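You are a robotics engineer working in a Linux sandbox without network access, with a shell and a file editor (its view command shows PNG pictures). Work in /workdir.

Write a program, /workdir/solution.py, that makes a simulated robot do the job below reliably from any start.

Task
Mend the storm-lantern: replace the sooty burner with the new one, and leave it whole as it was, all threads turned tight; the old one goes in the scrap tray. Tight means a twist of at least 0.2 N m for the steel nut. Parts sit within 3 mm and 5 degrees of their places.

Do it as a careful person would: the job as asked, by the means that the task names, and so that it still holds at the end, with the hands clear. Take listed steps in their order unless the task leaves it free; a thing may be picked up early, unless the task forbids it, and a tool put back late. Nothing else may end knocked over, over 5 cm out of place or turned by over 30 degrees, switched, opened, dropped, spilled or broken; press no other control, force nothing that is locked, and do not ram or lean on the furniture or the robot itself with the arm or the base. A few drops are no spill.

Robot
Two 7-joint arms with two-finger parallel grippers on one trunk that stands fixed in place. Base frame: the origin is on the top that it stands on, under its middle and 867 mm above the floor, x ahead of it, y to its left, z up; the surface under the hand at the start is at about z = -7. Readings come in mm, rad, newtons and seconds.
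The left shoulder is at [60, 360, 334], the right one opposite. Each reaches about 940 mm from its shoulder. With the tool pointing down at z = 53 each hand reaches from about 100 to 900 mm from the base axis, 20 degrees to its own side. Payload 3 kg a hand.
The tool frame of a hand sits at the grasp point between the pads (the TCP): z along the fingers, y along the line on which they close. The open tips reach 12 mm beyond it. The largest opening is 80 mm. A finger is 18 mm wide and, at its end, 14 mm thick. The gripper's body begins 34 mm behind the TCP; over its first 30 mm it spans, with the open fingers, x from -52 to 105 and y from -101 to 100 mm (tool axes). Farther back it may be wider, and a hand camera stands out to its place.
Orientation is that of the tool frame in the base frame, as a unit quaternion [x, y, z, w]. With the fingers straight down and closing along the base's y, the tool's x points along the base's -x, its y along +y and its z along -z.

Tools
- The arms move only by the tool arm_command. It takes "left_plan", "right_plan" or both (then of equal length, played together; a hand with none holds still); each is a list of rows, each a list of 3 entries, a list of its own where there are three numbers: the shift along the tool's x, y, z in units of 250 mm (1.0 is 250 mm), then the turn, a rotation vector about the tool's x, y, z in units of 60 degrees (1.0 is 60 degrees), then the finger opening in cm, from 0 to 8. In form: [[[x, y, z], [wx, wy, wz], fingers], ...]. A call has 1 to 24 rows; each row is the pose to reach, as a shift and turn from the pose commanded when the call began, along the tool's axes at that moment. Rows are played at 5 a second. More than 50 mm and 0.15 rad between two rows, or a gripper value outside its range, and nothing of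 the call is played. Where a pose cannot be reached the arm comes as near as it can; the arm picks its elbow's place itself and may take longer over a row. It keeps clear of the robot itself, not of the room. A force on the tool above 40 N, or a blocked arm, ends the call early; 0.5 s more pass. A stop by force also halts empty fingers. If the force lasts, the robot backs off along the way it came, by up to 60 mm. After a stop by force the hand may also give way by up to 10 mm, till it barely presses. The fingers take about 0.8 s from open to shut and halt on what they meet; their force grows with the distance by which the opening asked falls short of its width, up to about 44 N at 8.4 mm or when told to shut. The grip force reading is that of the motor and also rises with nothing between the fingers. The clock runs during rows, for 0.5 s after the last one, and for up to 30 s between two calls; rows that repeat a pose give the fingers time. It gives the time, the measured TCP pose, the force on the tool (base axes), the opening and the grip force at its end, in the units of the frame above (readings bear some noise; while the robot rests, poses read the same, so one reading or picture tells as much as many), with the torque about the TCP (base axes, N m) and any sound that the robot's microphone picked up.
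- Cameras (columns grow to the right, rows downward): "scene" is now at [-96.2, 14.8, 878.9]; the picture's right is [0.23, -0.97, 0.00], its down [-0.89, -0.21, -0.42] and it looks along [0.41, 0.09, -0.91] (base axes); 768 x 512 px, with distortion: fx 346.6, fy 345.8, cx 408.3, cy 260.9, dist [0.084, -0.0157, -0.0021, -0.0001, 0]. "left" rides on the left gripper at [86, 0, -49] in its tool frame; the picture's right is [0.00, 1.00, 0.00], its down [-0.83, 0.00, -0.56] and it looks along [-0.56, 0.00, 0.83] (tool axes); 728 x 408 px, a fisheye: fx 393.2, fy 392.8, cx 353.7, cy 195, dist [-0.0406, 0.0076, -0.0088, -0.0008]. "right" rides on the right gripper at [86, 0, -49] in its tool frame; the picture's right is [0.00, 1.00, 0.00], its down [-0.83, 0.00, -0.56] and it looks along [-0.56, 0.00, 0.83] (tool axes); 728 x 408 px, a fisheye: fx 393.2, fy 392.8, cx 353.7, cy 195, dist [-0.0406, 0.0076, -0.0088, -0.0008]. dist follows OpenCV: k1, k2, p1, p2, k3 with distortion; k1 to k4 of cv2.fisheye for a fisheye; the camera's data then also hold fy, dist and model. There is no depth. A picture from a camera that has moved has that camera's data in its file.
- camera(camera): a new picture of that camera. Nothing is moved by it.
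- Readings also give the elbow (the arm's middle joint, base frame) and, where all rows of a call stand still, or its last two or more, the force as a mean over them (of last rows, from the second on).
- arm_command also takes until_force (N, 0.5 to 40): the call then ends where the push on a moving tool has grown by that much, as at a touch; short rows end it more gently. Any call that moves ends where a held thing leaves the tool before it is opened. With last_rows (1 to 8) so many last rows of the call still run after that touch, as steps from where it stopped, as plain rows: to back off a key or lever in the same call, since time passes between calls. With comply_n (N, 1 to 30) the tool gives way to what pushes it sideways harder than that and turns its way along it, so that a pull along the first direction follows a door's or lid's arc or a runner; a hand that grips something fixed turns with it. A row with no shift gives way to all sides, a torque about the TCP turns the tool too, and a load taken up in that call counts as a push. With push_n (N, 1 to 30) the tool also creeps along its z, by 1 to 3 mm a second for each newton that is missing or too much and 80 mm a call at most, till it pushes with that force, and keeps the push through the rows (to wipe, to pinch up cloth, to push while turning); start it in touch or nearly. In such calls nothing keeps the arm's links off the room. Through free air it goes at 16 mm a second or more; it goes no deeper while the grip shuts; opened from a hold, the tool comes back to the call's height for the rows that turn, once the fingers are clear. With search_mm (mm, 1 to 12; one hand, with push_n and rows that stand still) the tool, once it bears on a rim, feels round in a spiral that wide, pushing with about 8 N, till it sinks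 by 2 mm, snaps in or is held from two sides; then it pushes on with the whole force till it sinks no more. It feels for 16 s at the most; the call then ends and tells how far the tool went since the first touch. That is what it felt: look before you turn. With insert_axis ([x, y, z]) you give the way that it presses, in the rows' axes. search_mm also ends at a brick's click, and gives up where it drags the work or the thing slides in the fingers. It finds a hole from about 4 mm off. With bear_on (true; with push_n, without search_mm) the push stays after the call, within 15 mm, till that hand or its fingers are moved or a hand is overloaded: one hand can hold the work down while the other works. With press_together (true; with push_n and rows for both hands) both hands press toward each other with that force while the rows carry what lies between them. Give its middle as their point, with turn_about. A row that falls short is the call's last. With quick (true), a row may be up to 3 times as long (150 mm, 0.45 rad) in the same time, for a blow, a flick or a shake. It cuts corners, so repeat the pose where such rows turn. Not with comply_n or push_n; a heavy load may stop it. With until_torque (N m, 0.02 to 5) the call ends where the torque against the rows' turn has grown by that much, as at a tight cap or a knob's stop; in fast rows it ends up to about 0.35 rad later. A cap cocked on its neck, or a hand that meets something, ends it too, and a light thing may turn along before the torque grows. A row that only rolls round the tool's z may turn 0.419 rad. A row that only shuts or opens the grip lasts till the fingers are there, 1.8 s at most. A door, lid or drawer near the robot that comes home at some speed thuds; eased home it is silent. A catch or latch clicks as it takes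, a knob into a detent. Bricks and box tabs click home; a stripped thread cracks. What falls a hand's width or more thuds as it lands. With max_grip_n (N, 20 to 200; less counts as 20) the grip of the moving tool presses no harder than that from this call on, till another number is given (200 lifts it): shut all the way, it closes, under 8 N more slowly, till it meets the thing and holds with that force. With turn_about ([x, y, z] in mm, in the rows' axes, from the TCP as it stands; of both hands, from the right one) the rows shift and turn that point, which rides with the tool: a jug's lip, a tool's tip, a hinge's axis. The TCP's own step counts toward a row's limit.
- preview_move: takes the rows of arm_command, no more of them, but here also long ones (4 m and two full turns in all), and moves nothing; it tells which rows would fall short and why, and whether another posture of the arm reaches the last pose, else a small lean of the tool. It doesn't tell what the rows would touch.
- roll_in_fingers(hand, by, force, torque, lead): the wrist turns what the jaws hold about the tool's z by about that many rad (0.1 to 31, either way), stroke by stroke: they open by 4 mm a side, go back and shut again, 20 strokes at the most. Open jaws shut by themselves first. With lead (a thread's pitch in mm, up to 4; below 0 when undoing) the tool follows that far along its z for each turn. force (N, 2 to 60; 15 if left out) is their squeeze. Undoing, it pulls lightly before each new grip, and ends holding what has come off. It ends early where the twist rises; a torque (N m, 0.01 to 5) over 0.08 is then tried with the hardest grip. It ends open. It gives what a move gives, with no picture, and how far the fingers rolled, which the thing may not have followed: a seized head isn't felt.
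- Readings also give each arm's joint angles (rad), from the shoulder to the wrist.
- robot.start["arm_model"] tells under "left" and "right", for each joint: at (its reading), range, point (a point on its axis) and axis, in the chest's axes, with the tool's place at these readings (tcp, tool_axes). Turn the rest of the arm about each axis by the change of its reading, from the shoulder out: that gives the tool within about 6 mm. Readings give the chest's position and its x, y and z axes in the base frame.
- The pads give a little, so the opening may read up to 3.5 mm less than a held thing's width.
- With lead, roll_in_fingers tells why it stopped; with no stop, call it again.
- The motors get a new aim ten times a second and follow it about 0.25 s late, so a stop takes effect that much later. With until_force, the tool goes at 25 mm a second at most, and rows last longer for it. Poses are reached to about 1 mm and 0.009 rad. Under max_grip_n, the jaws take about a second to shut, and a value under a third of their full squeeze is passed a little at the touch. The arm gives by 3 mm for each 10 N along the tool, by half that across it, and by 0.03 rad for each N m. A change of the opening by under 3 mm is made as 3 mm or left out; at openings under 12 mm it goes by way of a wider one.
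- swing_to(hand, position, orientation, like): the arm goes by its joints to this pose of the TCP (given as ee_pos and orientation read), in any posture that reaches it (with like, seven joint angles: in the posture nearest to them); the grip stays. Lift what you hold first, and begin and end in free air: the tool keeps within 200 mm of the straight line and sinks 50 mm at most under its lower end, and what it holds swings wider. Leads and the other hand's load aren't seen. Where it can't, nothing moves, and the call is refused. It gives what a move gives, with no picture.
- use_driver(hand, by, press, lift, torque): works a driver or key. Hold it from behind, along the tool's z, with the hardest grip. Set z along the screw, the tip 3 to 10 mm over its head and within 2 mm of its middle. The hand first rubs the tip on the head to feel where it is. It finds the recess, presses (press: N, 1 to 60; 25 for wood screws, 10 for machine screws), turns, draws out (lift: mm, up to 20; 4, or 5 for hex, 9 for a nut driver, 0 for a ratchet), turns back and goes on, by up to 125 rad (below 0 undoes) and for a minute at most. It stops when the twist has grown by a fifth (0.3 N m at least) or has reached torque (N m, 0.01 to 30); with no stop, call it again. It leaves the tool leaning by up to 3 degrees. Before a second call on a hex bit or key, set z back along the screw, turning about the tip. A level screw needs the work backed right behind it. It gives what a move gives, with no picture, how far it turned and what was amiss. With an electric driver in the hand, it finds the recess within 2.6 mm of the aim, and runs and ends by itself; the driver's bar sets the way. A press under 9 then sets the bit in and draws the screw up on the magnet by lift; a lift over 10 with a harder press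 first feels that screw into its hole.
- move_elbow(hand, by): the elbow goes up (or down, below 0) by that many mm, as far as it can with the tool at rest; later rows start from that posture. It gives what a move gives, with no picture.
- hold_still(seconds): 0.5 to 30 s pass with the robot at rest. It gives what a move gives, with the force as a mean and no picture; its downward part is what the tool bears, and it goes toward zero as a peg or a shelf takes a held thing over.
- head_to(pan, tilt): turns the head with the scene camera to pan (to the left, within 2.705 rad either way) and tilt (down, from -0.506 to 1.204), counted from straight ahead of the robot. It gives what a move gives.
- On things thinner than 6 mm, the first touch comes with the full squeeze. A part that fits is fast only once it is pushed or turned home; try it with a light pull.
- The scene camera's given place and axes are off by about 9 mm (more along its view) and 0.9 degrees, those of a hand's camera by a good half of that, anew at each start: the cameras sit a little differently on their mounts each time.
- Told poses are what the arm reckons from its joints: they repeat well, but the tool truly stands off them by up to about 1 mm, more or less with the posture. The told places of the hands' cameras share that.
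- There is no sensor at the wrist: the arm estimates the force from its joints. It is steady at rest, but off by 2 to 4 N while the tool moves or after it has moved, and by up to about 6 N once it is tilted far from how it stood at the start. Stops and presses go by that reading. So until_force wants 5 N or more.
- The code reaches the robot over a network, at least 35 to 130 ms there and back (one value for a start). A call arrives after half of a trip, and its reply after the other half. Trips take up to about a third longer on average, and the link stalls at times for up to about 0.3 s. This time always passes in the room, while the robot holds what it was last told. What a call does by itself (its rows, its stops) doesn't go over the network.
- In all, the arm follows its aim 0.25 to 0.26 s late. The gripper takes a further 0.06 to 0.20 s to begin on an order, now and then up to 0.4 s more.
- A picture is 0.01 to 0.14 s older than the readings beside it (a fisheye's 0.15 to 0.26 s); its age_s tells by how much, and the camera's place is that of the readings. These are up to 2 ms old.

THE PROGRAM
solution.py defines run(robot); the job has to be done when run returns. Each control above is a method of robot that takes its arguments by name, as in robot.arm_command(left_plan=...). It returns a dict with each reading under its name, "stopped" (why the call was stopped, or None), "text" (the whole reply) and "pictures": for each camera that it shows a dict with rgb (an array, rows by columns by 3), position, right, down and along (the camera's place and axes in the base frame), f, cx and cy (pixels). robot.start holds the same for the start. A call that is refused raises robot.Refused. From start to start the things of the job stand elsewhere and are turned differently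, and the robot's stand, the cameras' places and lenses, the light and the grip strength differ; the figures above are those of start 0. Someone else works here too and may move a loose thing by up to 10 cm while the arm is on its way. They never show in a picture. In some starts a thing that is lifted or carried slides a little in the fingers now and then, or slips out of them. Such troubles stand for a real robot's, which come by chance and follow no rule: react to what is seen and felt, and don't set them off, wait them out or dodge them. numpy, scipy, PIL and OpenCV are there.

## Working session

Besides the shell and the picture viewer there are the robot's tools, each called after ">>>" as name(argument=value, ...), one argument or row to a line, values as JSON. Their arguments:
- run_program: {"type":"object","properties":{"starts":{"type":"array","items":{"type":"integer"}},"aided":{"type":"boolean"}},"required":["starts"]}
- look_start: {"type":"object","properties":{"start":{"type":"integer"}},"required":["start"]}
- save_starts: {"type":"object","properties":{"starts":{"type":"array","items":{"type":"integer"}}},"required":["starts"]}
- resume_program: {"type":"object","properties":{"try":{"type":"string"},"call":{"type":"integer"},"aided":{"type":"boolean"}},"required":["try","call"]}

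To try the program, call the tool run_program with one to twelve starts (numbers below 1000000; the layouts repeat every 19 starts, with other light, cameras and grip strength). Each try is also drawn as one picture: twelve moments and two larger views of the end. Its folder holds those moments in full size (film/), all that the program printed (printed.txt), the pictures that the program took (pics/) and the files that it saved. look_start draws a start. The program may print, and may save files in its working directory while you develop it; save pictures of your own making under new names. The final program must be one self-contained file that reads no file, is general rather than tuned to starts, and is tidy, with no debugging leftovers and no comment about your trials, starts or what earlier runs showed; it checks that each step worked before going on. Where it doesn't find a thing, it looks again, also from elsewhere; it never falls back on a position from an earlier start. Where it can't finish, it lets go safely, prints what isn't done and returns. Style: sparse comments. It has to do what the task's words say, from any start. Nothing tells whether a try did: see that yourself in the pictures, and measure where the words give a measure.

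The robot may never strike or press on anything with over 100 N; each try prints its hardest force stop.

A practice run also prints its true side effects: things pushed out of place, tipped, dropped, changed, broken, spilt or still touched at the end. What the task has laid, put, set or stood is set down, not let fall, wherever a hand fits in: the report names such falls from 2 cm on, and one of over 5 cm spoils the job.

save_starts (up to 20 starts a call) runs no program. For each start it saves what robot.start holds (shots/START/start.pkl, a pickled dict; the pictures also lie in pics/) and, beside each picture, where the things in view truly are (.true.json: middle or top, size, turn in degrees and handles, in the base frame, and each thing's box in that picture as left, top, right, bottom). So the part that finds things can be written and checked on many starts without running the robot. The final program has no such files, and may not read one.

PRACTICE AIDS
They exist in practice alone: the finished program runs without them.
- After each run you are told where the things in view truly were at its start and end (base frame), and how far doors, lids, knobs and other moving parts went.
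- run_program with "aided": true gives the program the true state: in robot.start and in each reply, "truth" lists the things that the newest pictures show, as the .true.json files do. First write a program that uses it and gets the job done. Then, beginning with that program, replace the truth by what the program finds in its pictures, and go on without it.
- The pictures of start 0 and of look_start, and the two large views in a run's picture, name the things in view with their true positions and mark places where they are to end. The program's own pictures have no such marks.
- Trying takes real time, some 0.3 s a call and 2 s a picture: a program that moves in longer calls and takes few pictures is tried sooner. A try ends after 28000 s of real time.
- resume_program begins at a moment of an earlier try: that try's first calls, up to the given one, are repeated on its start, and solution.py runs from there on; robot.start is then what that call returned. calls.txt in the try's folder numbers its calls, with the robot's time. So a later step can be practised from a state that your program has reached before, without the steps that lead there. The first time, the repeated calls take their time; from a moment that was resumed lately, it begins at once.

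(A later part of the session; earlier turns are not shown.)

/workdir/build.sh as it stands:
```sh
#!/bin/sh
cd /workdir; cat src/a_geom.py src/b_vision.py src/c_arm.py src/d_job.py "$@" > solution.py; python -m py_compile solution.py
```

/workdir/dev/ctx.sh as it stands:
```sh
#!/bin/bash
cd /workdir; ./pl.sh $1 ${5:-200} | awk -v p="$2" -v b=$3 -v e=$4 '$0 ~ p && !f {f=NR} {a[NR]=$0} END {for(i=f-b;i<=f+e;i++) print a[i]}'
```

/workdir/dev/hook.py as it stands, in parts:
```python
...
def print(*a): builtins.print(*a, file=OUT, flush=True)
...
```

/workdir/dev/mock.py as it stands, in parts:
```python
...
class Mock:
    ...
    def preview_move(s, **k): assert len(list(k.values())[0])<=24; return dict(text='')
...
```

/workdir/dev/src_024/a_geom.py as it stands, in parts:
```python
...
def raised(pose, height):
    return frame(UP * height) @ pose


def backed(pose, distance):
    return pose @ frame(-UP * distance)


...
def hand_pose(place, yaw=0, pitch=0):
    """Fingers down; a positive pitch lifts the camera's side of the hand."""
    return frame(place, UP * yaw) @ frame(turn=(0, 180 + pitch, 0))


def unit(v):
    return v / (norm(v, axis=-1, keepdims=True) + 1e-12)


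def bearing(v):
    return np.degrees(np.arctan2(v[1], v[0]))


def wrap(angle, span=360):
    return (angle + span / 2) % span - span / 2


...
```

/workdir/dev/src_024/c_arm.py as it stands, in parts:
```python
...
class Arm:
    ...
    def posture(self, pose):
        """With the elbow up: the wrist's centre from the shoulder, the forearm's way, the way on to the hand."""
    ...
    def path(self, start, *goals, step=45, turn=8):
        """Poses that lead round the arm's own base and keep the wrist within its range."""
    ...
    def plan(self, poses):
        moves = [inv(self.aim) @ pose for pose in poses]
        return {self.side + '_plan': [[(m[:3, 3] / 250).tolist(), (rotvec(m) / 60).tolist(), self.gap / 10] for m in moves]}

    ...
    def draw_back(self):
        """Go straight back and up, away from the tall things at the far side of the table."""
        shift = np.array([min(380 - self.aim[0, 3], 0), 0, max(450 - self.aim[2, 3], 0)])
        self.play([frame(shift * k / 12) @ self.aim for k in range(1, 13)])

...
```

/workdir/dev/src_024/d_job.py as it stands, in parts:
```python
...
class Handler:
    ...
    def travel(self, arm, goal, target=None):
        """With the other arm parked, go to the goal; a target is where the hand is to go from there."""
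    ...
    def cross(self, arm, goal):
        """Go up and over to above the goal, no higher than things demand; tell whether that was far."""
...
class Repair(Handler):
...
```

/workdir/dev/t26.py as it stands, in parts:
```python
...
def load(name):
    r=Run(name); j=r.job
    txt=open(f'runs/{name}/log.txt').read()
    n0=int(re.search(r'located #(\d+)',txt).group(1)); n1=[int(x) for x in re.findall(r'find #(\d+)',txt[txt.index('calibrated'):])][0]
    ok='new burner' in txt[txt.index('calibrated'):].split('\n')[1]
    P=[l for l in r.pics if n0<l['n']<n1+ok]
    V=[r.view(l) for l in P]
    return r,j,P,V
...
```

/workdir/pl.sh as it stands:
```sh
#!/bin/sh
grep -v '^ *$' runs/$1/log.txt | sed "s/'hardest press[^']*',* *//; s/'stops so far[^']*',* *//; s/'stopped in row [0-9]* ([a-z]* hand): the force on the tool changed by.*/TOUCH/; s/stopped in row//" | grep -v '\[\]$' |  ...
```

View /workdir/runs/024_start75/film.png

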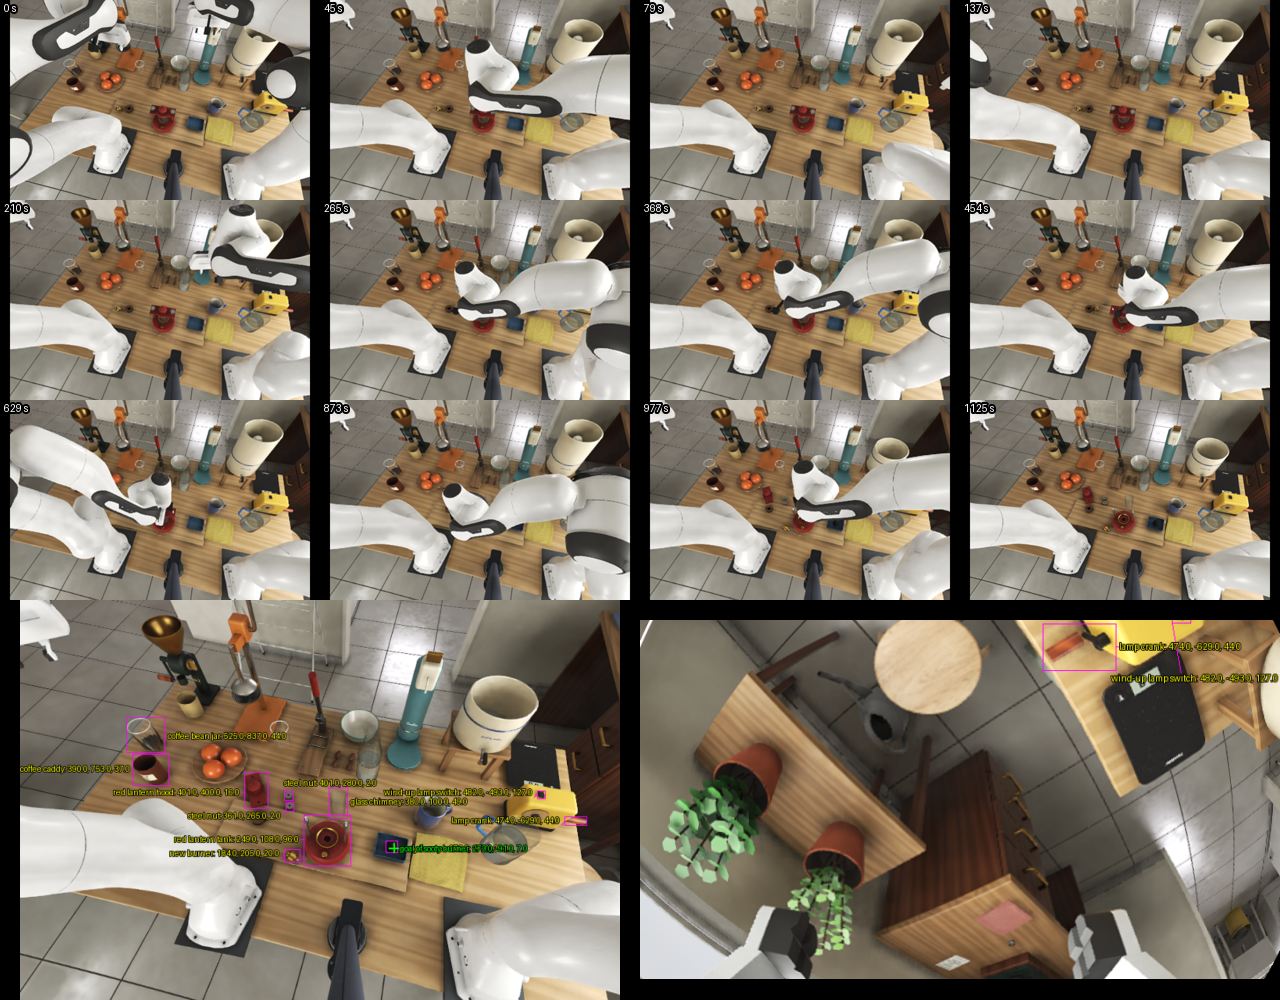

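```bash
cd /workdir && ./pl.sh 024_start75 190 | awk '$1>750 || /Trying/' | grep -v -E '  turn|no hand' | sed -n 1,50p; grep -n heard runs/024_start75/log.txt | cut -c1-200; ls runs/024_start75/film; cat dev/t6.py dev/t11.py
```

```text
Trying again: the nut left the fingers
 751.7 watch #386 l scrap tray at [271.6 -90.6 14.9] y86.1 t0 s0.59 | sooty burner at [272.9 -92.3 100.3] y-152.8 t0 s0.72 rel [-0.4 -0.1 -0.1]
 757.7 #388 left [271.6 -90.4 38.8] f [1.3, 0.3, -1.5] [TOUCH
 760.4 watch #391 l sooty burner at [271. -90.6 29.3] y-153.9 t0 s0.67
 760.4 DONE #391 scrap [] real 1253
 773.2 swing l [0.5 -0.5 -1.2 1.9 -0.4 1.4 0.1] [379 770 449] 
 786.0 watch #400 r new burner at [300.6 301.7 25.4] y-120.1 t0 s0.62
 793.1 grip #405 r [300.6 301.5 34.6] off [0. -0.2 0.2] yaw 114 lean 0 w 32.9 gf 27.2 f [1.3 0.4 -0.4] elb 469 new burner at [300.6 301.7 25.4] y-120.1 t0
 797.0 #407 right [300.9 301.4 243.1] f [0.0, 0.3, -1.7] ['heard: thud', ' 7 (right hand): the held thing left the tool; the commanded pose is now the measured one']
Trying again: the new burner left the fingers
 800.7 find #411 1 s0.01 new burner at [300.9 304.3 233.8] y113.8 t0
 807.3 swing r [0.6 -0.4 -0.1 2.2 0.2 1.8 0.5] [344 -160 419] 
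 813.7 swing r [-0.2 -0.5 -0.1 2.3 -0.2 1.8 -0.3] [343 -479 420] 
 819.9 swing r [0.5 -0.5 -1.2 1.9 -0.4 1.5 0.1] [379 -769 450] 
 825.4 swing l [-0.2 -0.5 -0.1 2.3 -0.2 1.8 -0.2] [344 479 420] 
 829.1 find #434 4 s0.64 new burner at [183.3 206.2 20.2] y68.2 t121
 839.6 swing l [0.5 -0.5 -1.2 1.9 -0.4 1.4 0.1] [379 770 449] 
 849.0 find #441 1 s0.51 new burner at [182.7 207. 15.] y73.7 t120
 849.0 located #441 new burner at [182.7 207. 15.] y73.7 t120 s0.51
 861.4 find #443 1 s0.54 new burner at [182.3 207.5 14.2] y74.4 t119
 861.4 located #443 new burner at [182.3 207.5 14.2] y74.4 t119 s0.54
 861.4 FISH #443 new burner at [182.3 207.5 14.2] y74.4 t119
 861.4 find #444 1 s0.54 new burner at [182.4 207.6 14.2] y74.6 t119
 861.4 located #444 new burner at [182.4 207.6 14.2] y74.6 t119 s0.54
 861.4 FISH #444 new burner at [182.4 207.6 14.2] y74.6 t119
 861.4 find #445 1 s0.00 new burner at [182.4 207.6 14.2] y74.6 t119
 894.5 swing r [0.6 -0.4 -0.1 2.2 0.2 1.8 0.5] [343 -159 419] 
 900.9 swing r [-0.2 -0.5 -0.1 2.3 -0.2 1.8 -0.3] [343 -479 420] 
 907.1 swing r [0.5 -0.5 -1.2 1.9 -0.4 1.4 0.1] [380 -769 450] 
 912.6 swing l [-0.2 -0.5 -0.1 2.3 -0.2 1.8 -0.3] [344 480 420] 
 916.5 find #469 4 s0.23 new burner at [461.5 -470.1 12.1] y45.4 t121
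 927.7 swing l [0.5 -0.5 -1.2 1.9 -0.5 1.4 0.1] [380 769 449] 
 932.4 swing r [2.4 -1.4 -1.6 0.7 -1. 2.5 0.5] [628 -539 259] 
 933.3 swing r [2.4 -1.4 -1.6 0.7 -1. 2.5 0.5] [628 -538 259] 
 939.6 swing r [-0.3 0.9 0. 0.8 0. 2.3 0.] [628 -538 260] 
 941.1 find #478 1 s0.17 new burner at [499. -580.8 10.4] y76.8 t121
 941.1 find #478 4 s0.05 new burner at [489.8 -600.1 10.5] y77.7 t121
 952.3 find #483 1 s0.18 new burner at [451.5 -394.2 9.8] y-28.9 t121
 952.3 find #483 4 s0.02 new burner at [249.3 96.9 65.] y92.2 t0
 964.3 #485 right [249.9 97. 399.4] f [2.2, -1.1, -0.7] ['heard: crash, thud']
 967.3 swing r [1.1 -0.2 0.1 2.1 0. 1.3 -0.9] [249 96 429] 
 969.9 find #490 1 s0.20 new burner at [210.2 168.4 65.6] y-0.0 t0
 969.9 find #490 4 s0.11 new burner at [206.4 162.8 66.6] y-0.0 t0
 979.9 find #495 1 s0.17 new burner at [217.7 113.8 62.9] y47.6 t51
 991.8 swing r [0.1 -0.4 -0.1 2.2 -0.2 1.8 -0.4] [393 -409 419] 
 998.1 swing r [0.5 -0.5 -1.2 1.9 -0.4 1.5 0.1] [380 -769 449] 
1002.8 swing l [0.2 -0.3 -0.6 2. -0.1 1.8 0.1] [393 550 420] 
1004.7 swing l [-0.4 -0.2 -0.1 2. -0. 1.8 -0.1] [393 550 420] 
1008.4 find #517 4 s0.59 new burner at [183.6 206.5 23.1] y-78.7 t52
1020.9 swing l [0.5 -0.5 -1.2 1.9 -0.4 1.5 0.1] [380 770 450] 
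59: 408.4    #195 right [378.2 279.5 225.2] f [0.7, 0.2, -0.3] ['heard: thud', 'stopped in row 15 (right hand): the held thing left the tool; the commanded pose is now the measured one']
131: 797.0    #407 right [300.9 301.4 243.1] f [0.0, 0.3, -1.7] ['heard: thud', 'stopped in row 7 (right hand): the held thing left the tool; the commanded pose is now the measured one']
167: 964.3    #485 right [249.9  97.  399.4] f [2.2, -1.1, -0.7] ['heard: crash, thud']
00_0s.png
01_45s.png
02_79s.png
03_137s.png
04_210s.png
05_265s.png
06_368s.png
07_454s.png
08_629s.png
09_873s.png
10_977s.png
11_1125s.png
exec(open('dev/rp.py').read())
np.set_printoptions(precision=2, suppress=True, linewidth=200)
r=Run(sys.argv[1]); want=list(map(int,sys.argv[2:]))
for l in r.log:
    if l['kind']=='call' and l['n'] in want:
        a=r.job.arms[l['side']=='right']; a.read(l['rep']); c,f,o=a.posture(a.world); ax=a.world[:3,2]
        print(l['n'],a.world[:3,3].round(),'axis',ax,'q',np.array(a.joints),'elb',np.round(l['rep'][l['side']+'_elbow']),'model c',(c+a.shoulder).round(),'span %.0f q6 %.2f'%(norm(c),np.arctan2(f@o,f@ax)),'strain %.1f'%a.strain(a.world))
exec(open('dev/rp.py').read())
r=Run(sys.argv[1]); a,b=map(int,sys.argv[2:4])
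for l in r.log:
    if l['kind']=='call' and a<=l['n']<=b:
        s=l['side']; rep=l['rep']; row=l['args'][s+'_plan'][-1]
        print(l['n'],np.array(row[0])*250,np.array(row[1])[2:]*60,row[2],'f',rep[s+'_wrist_force'],'t',rep[s+'_ft_torque'],'w',rep[s+'_grip_width'],' '.join('%s%s y%d t%d'%(x['name'][-4:],np.array(x['centre'],int),x['yaw'],x['tilt']) for x in rep['truth'] if x['name'] in('new burner','red lantern tank')))
```

```bash
cd /workdir && dev/ctx.sh 024_start69 'left the fingers' 4 26 170; echo; ./pl.sh 024_start69 170 | tail -8; echo; ./pl.sh 024_start72 150 | grep -E 'find|located'
```

```text
 323.9 grip #165 r [205.2 -49.6 189.2] off [0.4 0.1 0.3] yaw -38 lean 0 w 25.8 gf 28.8 f [1.4 1.8 -0.1] elb 643 nut at [204.8 -49.7 180.9] y124.4 t0
 333.3 watch #170 r lantern at [235.9 -95. 95.7] y124.5 t0 s0.70 | nut at [204.9 -49.7 181.7] y124.5 t0 s0.86 rel [54.9 -0. 186.7]
 338.8 grip #173 r [205.4 -49.9 189.4] off [0.5 -0.2 -0.3] yaw -38 lean 0 w 25.8 gf 25.6 f [2.3 3.5 0.4] elb 636 nut at [204.9 -49.7 181.7] y124.5 t0
 351.9 #178 right [229.1 38.4 225.3] f [1.0, 2.7, 0.2] ['heard: thud', ' 10 (right hand): the held thing left the tool; the commanded pose is now the measured one']
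Trying again: the nut left the fingers
 357.2 find #183 1 s0.83 nut at [243.4 -8.1 10.3] y180.0 t180
 363.9 find #187 1 s0.62 nut at [242.9 -8.3 10.1] y-180.0 t180
 363.9 located #187 nut at [242.9 -8.3 10.1] y-180.0 t180 s0.72
 363.9 DONE #187 unscrew ['nut'] real 709
 379.5 swing r [0.6 -0.7 0.3 2.9 0.2 1. 1.6] [267 -140 259] 
 380.7 watch #195 r lantern at [235.9 -94.9 95.7] y124.6 t0 s0.70 | nut at [267.2 -140.5 175.9] y124.6 t0 s0.69 rel [-55.3 0.2 180.9]
 385.0 grip #198 r [267.3 -140.9 184.1] off [0.1 -0.4 0.2] yaw -56 lean 0 w 26.1 gf 43.1 f [0.6 1.8 1.] elb 647 nut at [267.2 -140.5 175.9] y124.6 t0
 394.9 watch #203 r lantern at [235.9 -94.9 95.7] y124.6 t0 s0.57 | nut at [267.3 -140.8 176.8] y124.6 t0 s0.69 rel [-55.6 0.2 181.8]
 401.6 grip #208 r [267.4 -140.4 185.] off [0.1 0.4 0.2] yaw -56 lean 0 w 26.4 gf 25.0 f [0.9 2.7 0.5] elb 644 nut at [267.3 -140.8 176.8] y124.6 t0
 411.5 watch #213 r lantern at [235.9 -94.9 95.7] y124.6 t0 s0.47 | nut at [266.9 -141.1 177.4] y124.6 t0 s0.68 rel [-55.6 0.7 182.4]
 418.0 grip #218 r [267. -140.8 186.] off [0.1 0.3 0.6] yaw -56 lean 0 w 26.4 gf 25.4 f [2.2 2.1 1.] elb 641 nut at [266.9 -141.1 177.4] y124.6 t0
 428.4 watch #223 r lantern at [235.9 -94.9 95.7] y124.6 t0 s0.46 | nut at [266.4 -141.6 178.2] y124.6 t0 s0.68 rel [-55.8 1.4 183.2]
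 434.5 grip #228 r [266.6 -141.1 187.] off [0.2 0.5 0.8] yaw -56 lean 0 w 26.4 gf 28.5 f [2. 2.9 1.1] elb 638 nut at [266.4 -141.6 178.2] y124.6 t0
 443.5 watch #233 r lantern at [235.9 -94.9 95.7] y124.6 t0 s0.45 | nut at [266.3 -141.6 178.9] y124.6 t0 s0.67 rel [-55.7 1.5 183.9]
 449.6 grip #237 r [266.2 -141.9 186.4] off [-0.1 -0.3 -0.5] yaw -56 lean 0 w 26.4 gf 25.2 f [0.5 3.5 0.7] elb 632 nut at [266.3 -141.6 178.9] y124.6 t0
 458.2 watch #242 r lantern at [235.9 -94.9 95.7] y124.6 t0 s0.41 | nut at [266. -141.8 179.5] y124.6 t0 s0.61 rel [-55.7 1.8 184.5]
 463.1 grip #245 r [266. -141.8 186.4] off [-0. -0. -1.1] yaw -56 lean 0 w 26.4 gf 25.6 f [-0.2 2.6 -0.8] elb 628 nut at [266. -141.8 179.5] y124.6 t0
 472.1 watch #250 r lantern at [235.9 -94.9 95.7] y124.6 t0 s0.44 | nut at [265.3 -142.2 180.3] y124.6 t0 s0.66 rel [-55.6 2.6 185.3]
 478.8 grip #255 r [265.4 -142. 188.3] off [0.1 0.2 -0.] yaw -56 lean 0 w 26.4 gf 26.4 f [0.1 2.6 1.6] elb 622 nut at [265.3 -142.2 180.3] y124.6 t0
 489.2 watch #261 r lantern at [235.9 -94.9 95.7] y124.6 t0 s0.48 | nut at [265.2 -142.4 181.1] y124.6 t0 s0.71 rel [-55.8 2.8 186.1]
 494.3 grip #264 r [265.1 -142.6 188.6] off [-0.1 -0.2 -0.5] yaw -56 lean 0 w 26.4 gf 25.4 f [1.1 2.7 0.5] elb 616 nut at [265.2 -142.4 181.1] y124.6 t0
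 504.8 watch #270 r lantern at [235.9 -94.9 95.7] y124.6 t0 s0.47 | nut at [265.2 -142.3 181.8] y124.6 t0 s0.69 rel [-55.7 2.8 186.8]
 509.8 grip #273 r [265.2 -142.5 190.6] off [0. -0.2 0.8] yaw -56 lean 0 w 26.4 gf 25.6 f [1.2 2.6 0.6] elb 606 nut at [265.2 -142.3 181.8] y124.6 t0
 520.8 watch #279 r lantern at [235.9 -94.9 95.7] y124.6 t0 s0.48 | nut at [265. -142.2 182.1] y124.6 t0 s0.69 rel [-55.5 2.9 187.1]
 527.5 grip #284 r [265.9 -142.7 189.6] off [0.9 -0.5 -0.5] yaw -56 lean 0 w 26.4 gf 25.5 f [0.5 2.1 -1.3] elb 593 nut at [265. -142.2 182.1] y124.6 t0
 544.2 swing r [1.1 0.3 0.1 1.9 -0. 1. 0.7] [261 221 255] 

1396.1 watch #761 r nut at [179.9 19.7 10.5] y-119.9 t180 s0.59
1402.3 grip #766 r [179.4 18.9 18.5] off [-0.5 -0.8 -0.3] yaw 66 lean 31 w 26.1 gf 27.8 f [0.4 1.4 2.3] elb 575 nut at [179.9 19.7 10.5] y-119.9 t180
1411.3 watch #769 r nut at [180. 19.8 80.9] y-119.6 t180 s0.66 rel [-9.4 -0. 13.2]
1417.0 #771 right [179.1 18.6 18.4] f [-0.7, 1.9, 0.5] [TOUCH
1419.5 watch #774 r nut at [180.1 19.6 10.3] y-119.6 t180 s0.58
1419.5 DONE #774 run_down ['nut'] real 2384
Stopped: it went wrong too often. Not done: put a nut on and run it down; put a nut on and run it down; tighten a nut; tighten a nut; make sure that the new burner sits i
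1428.9 swing r [0.5 -0.5 -1.2 1.9 -0.4 1.5 0.1] [380 -770 450] 

 33.1 find #24 4 s0.66 lantern at [227.2 151.3 92.6] y75.3 t0
 52.8 find #30 1 s0.69 lantern at [231.5 151.7 92.6] y75.6 t0
 52.8 located #30 lantern at [231.5 151.7 92.6] y75.6 t0 s0.69
 114.0 find #70 4 s0.67 new burner at [365.1 362. 8.7] y177.7 t121
 114.0 find #70 4 s0.80 scrap tray at [269.4 -164.9 13.7] y91.0 t0
 154.5 find #77 1 s0.34 new burner at [362.1 362.6 10.5] y-177.7 t121
 154.5 find #77 4 s0.24 new burner at [473.8 -560.2 7.] y33.9 t121
 182.7 find #85 1 s0.11 new burner at [484.9 -548. 7.] y37.2 t121
 182.7 find #85 4 s0.00 new burner at [484.9 -548. 7.] y37.2 t121
 182.7 find #85 4 s0.00 new burner None
 182.7 find #85 4 s0.00 new burner None
```

```bash
cd /workdir && ./pl.sh 024_start87 190 | grep -E 'new burner|stand' | grep -v 'watch' | head -24 | sed 's/off \[[^]]*\]//; s/gf.*elb [0-9]*//'
```

```text
 109.1 find #66 4 s0.64 new burner at [365.9 314.9 16.6] y-175.1 t121
 151.3 find #74 1 s0.56 new burner at [364.8 314.6 16.1] y-169.9 t121
 151.3 located #74 new burner at [364.8 314.6 16.1] y-169.9 t121 s0.56
 167.7 find #79 4 s0.55 burner stand at [259.3 352.9 15.7] y-0.0 t0
 217.9 grip #94 l [362.6 315.4 15.6]  yaw -174 lean 21 w 32.9  new burner at [365.1 315.4 13.9] y-173.6 t121
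 256.6 grip #116 l [221.5 -58.9 25.4]  yaw -151 lean 38 w 32.9  new burner at [223.6 -57.7 27.3] y-151.0 t52
 281.4 grip #132 l [221.9 -59.4 25.7]  yaw -149 lean 38 w 32.9  new burner at [223.4 -58. 27.3] y-149.3 t52
 306.1 grip #148 l [222. -59.1 25.8]  yaw -151 lean 38 w 32.9  new burner at [223.6 -58. 27.5] y-150.6 t52
 330.2 grip #163 l [220.8 -59.8 25.1]  yaw -151 lean 38 w 32.9  new burner at [223.4 -58.4 27.4] y-150.7 t52
 825.6 grip #443 l [217.2 -61.9 26.8]  yaw -153 lean 29 w 32.9  new burner at [220. -60.8 28.2] y-152.6 t52
 852.2 grip #459 l [221.1 -58.8 25.5]  yaw -149 lean 38 w 32.9  new burner at [223. -57.4 27.3] y-148.2 t52
 876.0 grip #473 l [221.3 -59.5 25.9]  yaw -150 lean 38 w 32.9  new burner at [223.3 -58.5 27.5] y-149.6 t52
 900.9 grip #488 l [222.3 -59.5 25.]  yaw -151 lean 38 w 32.9  new burner at [223.4 -58.1 27.4] y-149.7 t52
 926.2 grip #504 l [221.9 -58.8 25.3]  yaw -151 lean 38 w 32.9  new burner at [223.6 -58.3 27.3] y-150.1 t52
 951.1 grip #519 l [220.9 -58.8 25.7]  yaw -151 lean 38 w 32.9  new burner at [222.9 -57.6 27.5] y-149.6 t52
 975.8 grip #534 l [221.3 -59.2 25.5]  yaw -151 lean 38 w 32.9  new burner at [223.2 -58.1 27.4] y-149.9 t52
1000.0 grip #549 l [221.5 -59.3 25.]  yaw -150 lean 38 w 32.9  new burner at [223.1 -57.9 27.3] y-149.7 t52
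1025.4 grip #565 l [221.2 -59.8 25.7]  yaw -150 lean 38 w 32.9  new burner at [223.2 -58.2 27.3] y-150.2 t52
1050.1 grip #580 l [221.5 -60.1 25.4]  yaw -150 lean 38 w 32.9  new burner at [222.9 -58.8 27.4] y-150.4 t52
1075.4 grip #596 l [222. -60. 24.6]  yaw -150 lean 38 w 32.9  new burner at [223.6 -58.8 27.4] y-149.3 t52
1100.7 grip #612 l [221.6 -60. 25.4]  yaw -150 lean 38 w 32.9  new burner at [223.2 -58.3 27.3] y-149.5 t52
1123.8 grip #626 l [221.7 -60.4 25.3]  yaw -150 lean 38 w 32.9  new burner at [223.7 -58.8 27.] y-149.6 t52
1147.0 grip #640 l [221.4 -60.5 25.2]  yaw -150 lean 38 w 32.9  new burner at [223. -58.8 27.6] y-149.7 t52
1171.9 grip #656 l [220.9 -60.1 25.2]  yaw -150 lean 38 w 32.9  new burner at [222.9 -59.1 27.3] y-149.6 t52
```

```bash
cd /workdir && cat dev/rp.py dev/sh.py dev/t22.py; python3 dev/sh.py 024_start72 77
```

```text
import pickle, glob, sys, time
exec(''.join(open('src/'+f).read() for f in ('a_geom.py','b_vision.py','c_arm.py','d_job.py')))
from PIL import Image, ImageDraw
np.set_printoptions(precision=1, suppress=True, linewidth=200)
class Run:
    def __init__(s, name):
        s.log=pickle.load(open(f'runs/{name}/log.pkl','rb')); s.pics=[l for l in s.log if l['kind']=='pic']
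        fs=sorted([f for f in glob.glob(f'runs/{name}/pics/*.png') if '/000_' not in f],key=lambda f:int(f.split('/')[-1].split('_')[0]))
        for l,f in zip(s.pics,fs): l['file']=f
        if len(fs)!=len(s.pics): print('pics',len(fs),len(s.pics))
        class R: start=pickle.load(open('shots/1/start.pkl','rb'))
        s.job=Repair(R); s.by={l['n']:l for l in s.pics}
        for l in s.log:
            if l['kind']=='bench': vars(s.job.bench).update(l)
    def state(s, st):
        j=s.job
        for t,(n,p,b,lost) in zip(j.things,st):
            t.pose,t.lost=p,lost; t.base={None:None,'lantern':j.lantern,'left':j.arms[0],'right':j.arms[1]}[b]
    def view(s, l, when='before', final_cam=False):
        l=s.by[l] if isinstance(l,int) else l
        a=s.job.arms[l['side']=='right']; a.world=l['tool']; a.camera.pose=[p for p in s.pics if p['side']==l['side']][-1]['camera'] if final_cam else l['camera']
        s.state(l.get(when,l['before'])); s.arm=a
        for b in s.job.arms: b.load=next((t for t in s.job.things if t.base is b),None)
        rgb=cv2.imdecode(l['png'],1) if 'png' in l else np.array(Image.open(l['file']).convert('RGB'))
        v=View(dict(l['lens'],rgb=rgb),l['tool'],a.camera,l['opening']); v.l=l; return v
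    def draw(s, v, things=None, rot=True):
        im=v.lens['rgb'].copy()
        for t in things if things is not None else s.job.scene:
            _,uv,nm,pt=outline(v,t,s.job.scene); _,w=nearest_edges(v,uv,nm,pt,1.5)
            for p,x in zip(uv,w): cv2.circle(im,tuple(np.round(p).astype(int)),1,(int(255*(1-x)),int(255*x),0),-1)
        return Image.fromarray(im).rotate(180*rot)
def sheet(ims,cols,sc=1,out='v/a.png'):
    ims=[i.resize((int(i.width*sc),int(i.height*sc)),Image.LANCZOS) for i in ims]; w=max(i.width for i in ims); h=max(i.height for i in ims)
    W=Image.new('RGB',(w*cols,h*((len(ims)+cols-1)//cols)))
    for k,i in enumerate(ims): W.paste(i,((k%cols)*w,(k//cols)*h))
    W.save(out)
def bench_pic(r):
    V=[r.view(l,final_cam=True) for l in r.pics[:4]]; j=r.job
    r.state(next(l for l in r.pics if 'after' in l)['after']); B=j.bench=Bench(); B.chart(V,j.scene,j.lantern); r.B=B
    im=np.nan_to_num(np.dstack([top_view(V,[v.rgb[...,c] for v in V],B.table) for c in range(3)])); im2=im*.6; im2[...,1]+=(B.bare&(np.abs(B.overhang(GRID))>3))*90
    for p in B.clutter[::-1]:
        i,k=((p[:2]-GRID[0,0])/CELL).astype(int); im2[i:i+2,k:k+2]=(p[2]*.65,0,200)
    return Image.fromarray(np.hstack([im[::-1,::-1],im2[::-1,::-1]]).clip(0,255).astype(np.uint8))
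exec(open('dev/rp.py').read())
r=Run(sys.argv[1]); ims=[]
crop='c' in sys.argv
for n in [int(a) for a in sys.argv[2:] if a.isdigit()]:
    n=min(r.by,key=lambda k:abs(k-n)); v=r.view(n,'after'); a,b=Image.fromarray(v.lens['rgb']).rotate(180),r.draw(v)
    if crop: a,b=[x.crop((254,40,494,220)).resize((720,540),Image.LANCZOS) for x in (a,b)]
    ims+=[a,b]
sheet(ims,2,1)
exec(open('dev/rp.py').read())
ims=[]
def crop(r,v,t,half=60,sc=3):
    c=v.project(t.bulk); W,H=v.rgb.shape[1::-1]; c=np.array([W-1,H-1])-c
    b=(int(c[0]-half),int(c[1]-half),int(c[0]+half),int(c[1]+half))
    return [x.crop(b).resize((2*half*sc,)*2,Image.LANCZOS) for x in (Image.fromarray(v.lens['rgb']).rotate(180),r.draw(v,[t]))]
if __name__=='__main__':
  for name,ns in (('020_start52',(347,379)),('020_start66',(351,378))):
    r=Run(name)
    for n in ns:
        v=r.view(n); t=r.job.sooty; s=find([v],t,r.job.others(t),r.job.bench); ims+=crop(r,v,t)
        print([x for x in v.l['truth'] if x['name']=='sooty burner'][0], v.pose[:3,3])
  sheet(ims,4)
```

```bash
cd /workdir && dev/ctx.sh 024_start79 'Trying again' 3 22 200 | sed 's/lantern at.*| nut/nut/; s/gf.*elb/elb/' | cut -c1-200; echo;  dev/ctx.sh 024_start78 'Trying again' 3 22 230 | sed 's/lantern at.*| nut/nut/; s/gf.*elb/elb/' | cut -c1-230
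```

```text
 176.2 DONE #88 allot [] real 409
 202.2 swing l [0.5 -0.5 -1.2 1.9 -0.5 1.5 0.1] [380 769 450] 
 211.7 #94 right [313. 315.9 334.3] f [1.5, 0.6, -0.4] ['right hand out of reach, approached as far as the arm can: row 12 (row 12: the arm is stretched; short by 22.0']
Trying again: a pose was out of reach
 221.6 swing r [1.1 1. 0.2 0.9 0.1 1.5 -2.3] [254 347 199] 
 223.4 watch #100 r new burner at [242.5 341.7 26.7] y-0.0 t0 s0.52
 230.2 grip #105 r [242.8 341.2 24.1] off [0.3 -0.5 0.4] yaw 204 lean 20 w 33.5 elb 387 new burner at [242.5 341.7 26.7] y-0.0 t0
 245.3 swing r [1.5 0.7 -0.2 1.3 -0.2 1.1 1.4] [319 360 252] 
 247.3 watch #114 r new burner at [319. 359.7 98.] y-0.0 t0 s0.48 rel [-3.8 -0. -11.8]
 253.6 #116 right [320.1 360.7 23.9] f [0.4, 1.3, -0.2] [TOUCH
 256.1 watch #119 r new burner at [319.4 359.6 27.2] y-0.0 t0 s0.44
 256.1 DONE #119 prepare [] real 503
 261.8 watch #123 r nut at [287.8 159.1 177.1] y75.2 t0 s0.63 rel [55.2 -0.1 180.9]
 268.3 grip #128 r [287.7 159.1 185.] off [-0.1 -0. -0.1] yaw 15 lean 0 w 26.1 elb 619 nut at [287.8 159.1 177.1] y75.2 t0
 278.3 watch #133 r nut at [287.8 159.3 177.8] y75.4 t0 s0.64 rel [55. -0.1 181.6]
 283.5 grip #136 r [287.8 159.2 186.2] off [0. -0.1 0.4] yaw 15 lean 0 w 26.1 elb 619 nut at [287.8 159.3 177.8] y75.4 t0
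 292.2 watch #141 r nut at [288. 159.1 178.4] y75.1 t0 s0.63 rel [55. -0.1 182.2]
 299.4 grip #146 r [288. 159.2 186.1] off [0. 0.1 -0.3] yaw 15 lean 0 w 26.1 elb 618 nut at [288. 159.1 178.4] y75.1 t0
 308.0 watch #151 r nut at [287.8 159.5 179.2] y75.4 t0 s0.62 rel [55. -0.1 183.]
 315.6 grip #156 r [287.6 159.3 186.9] off [-0.2 -0.2 -0.3] yaw 16 lean 0 w 25.7 elb 618 nut at [287.8 159.5 179.2] y75.4 t0
 324.3 watch #161 r nut at [287.9 159.1 179.7] y75.1 t0 s0.62 rel [55. -0.2 183.5]
 331.0 grip #166 r [288.1 159.2 188.3] off [0.2 0.1 0.6] yaw 15 lean 0 w 25.7 elb 617 nut at [287.9 159.1 179.7] y75.1 t0
 339.7 watch #171 r nut at [288.1 159.3 180.5] y75.4 t0 s0.62 rel [55. -0.1 184.3]
 346.5 grip #176 r [287.8 159.2 188.4] off [-0.3 -0.1 -0.1] yaw 16 lean 0 w 25.7 elb 616 nut at [288.1 159.3 180.5] y75.4 t0
 355.1 watch #181 r nut at [287.7 159.3 181.3] y75.5 t0 s0.62 rel [55. 0. 185.1]
 360.4 grip #184 r [287.5 159.3 189.8] off [-0.2 0. 0.5] yaw 15 lean 0 w 26.1 elb 615 nut at [287.7 159.3 181.3] y75.5 t0

 326.8 swing l [2.7 0.9 -2. 2.6 0.9 1.2 0.1] [339 99 255] 
 327.8 swing l [2.6 1.1 -2. 2.6 1. 1.3 -0.] [340 99 256] 
 327.8 REFUSED swing_to it found no way there; nothing moved
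Trying again: the arm would have to twist
 338.5 swing l [2.8 0.8 -2. 2.7 0.9 1. -3.1] [339 120 215] 
 338.5 REFUSED swing_to it found no way there; nothing moved
 338.5 REFUSED swing_to it found no way there; nothing moved
Trying again: the arm would have to twist
 343.8 #177 left [244.3 71.4 194.3] f [0.1, -0.3, 1.5] ["left hand out of reach, approached as far as the arm can: row 5 (row 5: the arm would meet the robot's body; s"]
Trying again: a pose was out of reach
 349.1 #178 left [244. 70.3 194.2] f [0.3, -0.6, 0.8] ["left hand out of reach, approached as far as the arm can: row 1 (row 1: the arm would meet the robot's body; s"]
Trying again: a pose was out of reach
 354.3 #179 left [244.1 70.4 194.2] f [0.3, -0.5, 0.8] ["left hand out of reach, approached as far as the arm can: row 1 (row 1: the arm would meet the robot's body; s"]
Trying again: a pose was out of reach
 359.3 #180 left [243.4 70.9 194.7] f [0.4, -0.2, 0.5] ["left hand out of reach, approached as far as the arm can: row 1 (row 1: the arm would meet the robot's body; s"]
Trying again: a pose was out of reach
 364.5 #181 left [243.3 70.8 194.5] f [0.3, -0.1, 0.5] ["left hand out of reach, approached as far as the arm can: row 1 (row 1: the arm would meet the robot's body; s"]
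Trying again: a pose was out of reach
 369.7 #182 left [284.8 71.5 190.] f [-1.0, 0.7, 0.9] ["left hand out of reach, approached as far as the arm can: row 2 (row 2: the arm would meet the robot's body; s"]
Trying again: a pose was out of reach
 375.8 #183 left [244.5 72.9 188.6] f [2.2, 0.6, 1.2] ["left hand out of reach, approached as far as the arm can: row 5 (row 5: the arm would meet the robot's body; s"]
Trying again: a pose was out of reach
 381.2 #184 left [244.5 73. 188.4] f [2.1, 0.8, 1.2] ["left hand out of reach, approached as far as the arm can: row 1 (row 1: the arm would meet the robot's body; s"]
Trying again: a pose was out of reach
 392.0 swing l [2.5 1.1 -1.8 2.6 1.1 1.3 -0.6] [359 99 215] 
 392.8 swing l [2.5 1.1 -1.8 2.6 1.1 1.3 -0.6] [359 99 215] 
```

View /workdir/v/a.png

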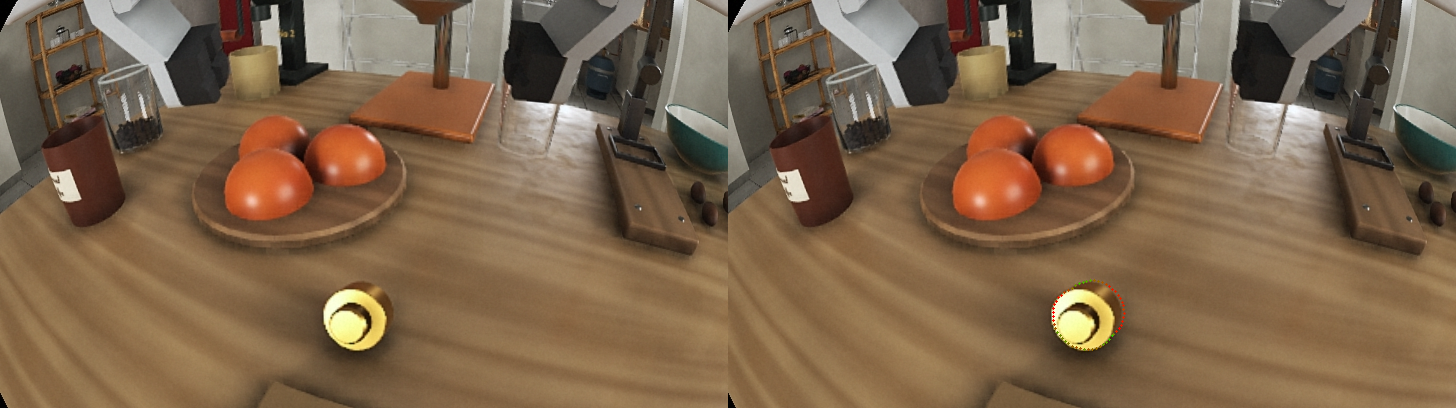

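```bash
cd /workdir && python3 dev/t6.py 024_start78 100 120 140 150 160 163 164 165 166 167 168 169 170 | cut -c1-190; ./pl.sh 024_start78 200 | awk '$1>392 && $1<470 || /Trying|twist/' | sed 's/lantern at.*| nut/nut/; s/gf.*elb/elb/' | sed -n 11,26p | cut -c1-170;  echo; dev/ctx.sh 024_start79 'twist' 4 14 150 | sed 's/lantern at.*| nut/nut/; s/gf.*elb/elb/'; python3 -c "
import pickle; s=pickle.load(open('shots/1/start.pkl','rb'))
for k in ('left','right'): print(s['arm_model'][k])"
```

```text
100 [ 270. -124.  225.] axis [ 0. -0. -1.] q [ 1.16  0.08  0.    2.27  0.    0.79 -3.37] elb [103. 262. 643.] model c [234. -42. 432.] span 449 q6 0.79 strain 1.0
120 [ 271. -124.  218.] axis [ 0. -0. -1.] q [ 1.55  0.1  -0.4   2.27  0.06  0.78 -3.41] elb [ 94. 253. 641.] model c [236. -43. 425.] span 449 q6 0.78 strain inf
140 [ 271. -124.  220.] axis [ 0.  0. -1.] q [ 1.93  0.13 -0.77  2.27  0.12  0.79 -3.45] elb [ 80. 248. 640.] model c [236. -44. 428.] span 450 q6 0.79 strain 1.0
150 [ 272. -123.  216.] axis [ 0.  0. -1.] q [ 2.01  0.15 -0.85  2.27  0.16  0.78 -3.5 ] elb [ 74. 242. 638.] model c [237. -44. 423.] span 449 q6 0.78 strain inf
160 [ 273. -123.  217.] axis [ 0. -0. -1.] q [ 2.    0.14 -0.85  2.27  0.15  0.78 -3.48] elb [ 75. 244. 639.] model c [237. -42. 424.] span 448 q6 0.77 strain 1.0
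163 [ 273. -124.  194.] axis [ 0.  0. -1.] q [ 2.51  0.79 -1.44  2.21  0.94  1.05  1.17] elb [-79. 157. 549.] model c [237. -43. 401.] span 446 q6 0.72 strain inf
164 [ 273. -124.  212.] axis [ 0.  0. -1.] q [ 2.54  0.78 -1.49  2.2   0.91  1.08  1.18] elb [-80. 164. 554.] model c [238. -43. 419.] span 449 q6 0.76 strain 1.0
166 [ 273. -124.  225.] axis [ 0.  0. -1.] q [ 2.56  0.77 -1.52  2.2   0.89  1.1   1.19] elb [-80. 169. 558.] model c [238. -44. 432.] span 452 q6 0.80 strain 1.0
167 [340.  99. 224.] axis [ 0.  0. -1.] q [ 2.75  0.79 -1.96  2.67  0.86  1.04  0.11] elb [-98. 211. 579.] model c [275. 159. 432.] span 310 q6 0.74 strain 0.3
168 [340. 100. 255.] axis [ 0.  0. -1.] q [ 2.72  0.91 -2.01  2.63  0.88  1.19  0.08] elb [-118.  199.  555.] model c [276. 160. 462.] span 321 q6 0.84 strain 0.3
 392.8 swing l [2.5 1.1 -1.8 2.6 1.1 1.3 -0.6] [359 99 215] 
 392.8 REFUSED swing_to it found no way there; nothing moved
Trying again: the arm would have to twist
 401.6 swing l [2.5 1.2 -1.8 2.6 1.1 1.3 0.4] [359 120 215] 
 402.4 swing l [2.5 1.1 -1.8 2.6 1.1 1.3 0.4] [359 120 215] 
 402.4 REFUSED swing_to it found no way there; nothing moved
Trying again: the arm would have to twist
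 411.8 swing l [2.2 0.4 -1.3 2.6 0.8 0.6 0.2] [360 80 113] 
 413.8 swing l [1.5 0.1 -0.7 2.7 0.1 0.4 0.7] [359 79 113] 
 414.8 watch #201 l nut at [360.4 80.5 76.6] y0.1 t0 s0.80 rel [-0.4 -0. -0.9]
 421.0 #203 left [359.3 79.9 13.] f [-0.8, 1.3, 2.4] [TOUCH
 423.7 watch #206 l nut at [359.5 79.8 5.7] y-0.0 t0 s0.64
 423.7 DONE #206 unscrew ['nut'] real 836
 437.0 swing l [1.4 0.2 -0.1 2. 0. 0.9 -3.4] [201 -206 259] 
 438.2 watch #214 l nut at [200.2 -206.5 180.7] y48.6 t0 s0.65 rel [-55.1 -0.2 181.3]
 444.7 grip #219 l [200.3 -207.3 188.4] off [0.1 -0.8 -0.3] yaw -269 lean 0 w 25.6 elb 613 nut at [200.2 -206.5 180.7] y48.6 t0

 404.3 grip #210 r [288.5 159.8 190.9] off [0.3 0.2 -0.1] yaw 15 lean 0 w 26.5 elb 611 nut at [288.2 159.6 183.] y75.4 t0
 424.2 swing r [-0.9 1. 2.1 2.7 -0.9 1.3 1.3] [200 -40 275] 
 424.9 swing r [-0.9 1. 2.1 2.7 -0.9 1.3 1.3] [200 -40 275] 
 424.9 REFUSED swing_to it found no way there; nothing moved
Trying again: the arm would have to twist
 432.8 swing r [-0.7 0.9 1.6 2.8 -1.3 0.9 1.] [200 -40 119] 
 432.8 REFUSED swing_to it found no way there; nothing moved
Trying again: the arm would have to twist
 440.5 swing r [-0.7 1. 1.6 2.8 -1.3 1. 0.5] [200 -39 120] 
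 440.5 REFUSED swing_to it found no way there; nothing moved
Trying again: the arm would have to twist
 452.0 swing r [-0.7 1.4 1.9 2.7 -1.2 1.5 -1.6] [200 -40 215] 
 452.8 swing r [-0.7 1.4 1.9 2.7 -1.2 1.5 -1.6] [200 -40 215] 
 452.8 REFUSED swing_to it found no way there; nothing moved
Trying again: the arm would have to twist
 462.1 swing r [-0.7 1.3 1.9 2.7 -1.2 1.5 -0.1] [200 -40 216] 
 462.9 swing r [-0.7 1.3 1.9 2.7 -1.2 1.5 -0.1] [200 -40 215] 
 467.6 swing r [1. -0.4 0.2 2.8 0.1 0.7 -1.] [199 -40 215] 
 469.4 watch #242 r nut at [200.4 -40.7 81.7] y120.0 t0 s0.76 rel [0.8 0. -0.]
{'at': [0.35273, -0.04014, 0.06981, 1.8113, 0.00314, 1.37008, 0.42394], 'range': [[-2.86234, 2.86234], [-1.72788, 1.72788], [-2.86234, 2.86234], [0.10472, 3.03687], [-2.86234, 2.86234], [-0.57596, 3.12414], [-3.64774, 2.07694]], 'point': [[60.0, 360.0, 0.0], [60.0, 360.0, 0.0], [48.1, 364.4, 315.8], [123.3, 330.6, 319.1], [481.5, 169.5, 323.5], [481.5, 169.5, 323.5], [561.8, 133.5, 216.5]], 'axis': [[0.0, 0.0, -1.0], [0.3454, 0.9384, 0.0], [0.0377, -0.0139, -0.9992], [0.4101, 0.9121, 0.0028], [-0.894, 0.4013, 0.1991], [0.4095, 0.9123, -0.0002], [-0.0002, 0.0003, 1.0]], 'slides': [False, False, False, False, False, False, False], 'tcp': [561.8, 133.4, 116.5], 'tool_axes': [[-1.0, -0.0021, -0.0002], [-0.0021, 1.0, -0.0003], [0.0002, -0.0003, -1.0]]}
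{'at': [-0.07173, -0.44995, 0.00768, 2.46196, 0.00471, 1.12836, -0.0665], 'range': [[-2.86234, 2.86234], [-1.72788, 1.72788], [-2.86234, 2.86234], [0.10472, 3.03687], [-2.86234, 2.86234], [-0.57596, 3.12414], [-3.64774, 2.07694]], 'point': [[60.0, -360.0, 0.0], [60.0, -360.0, 0.0], [-77.1, -350.1, 284.6], [-2.9, -354.8, 320.5], [378.7, -379.9, 231.1], [378.7, -379.9, 231.1], [466.6, -385.7, 124.2]], 'axis': [[0.0, 0.0, 1.0], [0.0717, 0.9974, 0.0], [-0.4338, 0.0312, 0.9005], [0.0649, 0.9979, -0.0033], [0.9022, -0.0601, -0.427], [0.0669, 0.9978, 0.001], [0.0014, 0.0009, -1.0]], 'slides': [False, False, False, False, False, False, False], 'tcp': [466.8, -385.6, 24.2], 'tool_axes': [[-1.0, 0.0005, -0.0014], [0.0005, 1.0, 0.0009], [0.0014, 0.0009, -1.0]]}
```

```bash
cd /workdir && cat > /tmp/probe.py <<'E'

import pickle
def run(robot):
    j=Repair(robot); j.draw_back(); L,R=j.arms
    j.travel(R, hand_pose((330,150,300),60))
    rng=np.random.default_rng(int(robot.start['pictures']['left']['f']*100)); out=[]
    sh=R.shoulder.copy()
    def ok(pose):
        centre, forearm, offset = R.posture(pose)
        span, roll = norm(centre), wrap(bearing(-offset @ pose[:3, :2]) + 45 * R.sign)
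        across = unit(np.array([-centre[1], centre[0], 0]))
        kinked = pose[:3, 2] @ np.cross(across, forearm) < .4 * abs(pose[:3, 2] @ across) - .15
        return not (kinked or span>712 or abs(roll)>148)
    while len(out)<450:
        d,az=rng.uniform(110,240),np.radians(rng.uniform(-100,20))
        pose=hand_pose((60+d*np.cos(az),360+d*np.sin(az),rng.uniform(12,30)),rng.uniform(0,360),rng.choice([-20,-10,0,0,10,20,30,40,50]))
        dd=norm(backed(pose,90)[:2,3]-(60,360))
        if not ok(pose) or not 140<dd<235: continue
        try: t=robot.preview_move(**R.plan(R.path(R.aim, raised(backed(pose,36),130), backed(pose,36), pose, step=180, turn=45)))['text']
        except robot.Refused as e: continue
        out.append((pose,t))
    pickle.dump(out,open('probe.pkl','wb'))
E
./build.sh /tmp/probe.py
```

```text
(no output)
```

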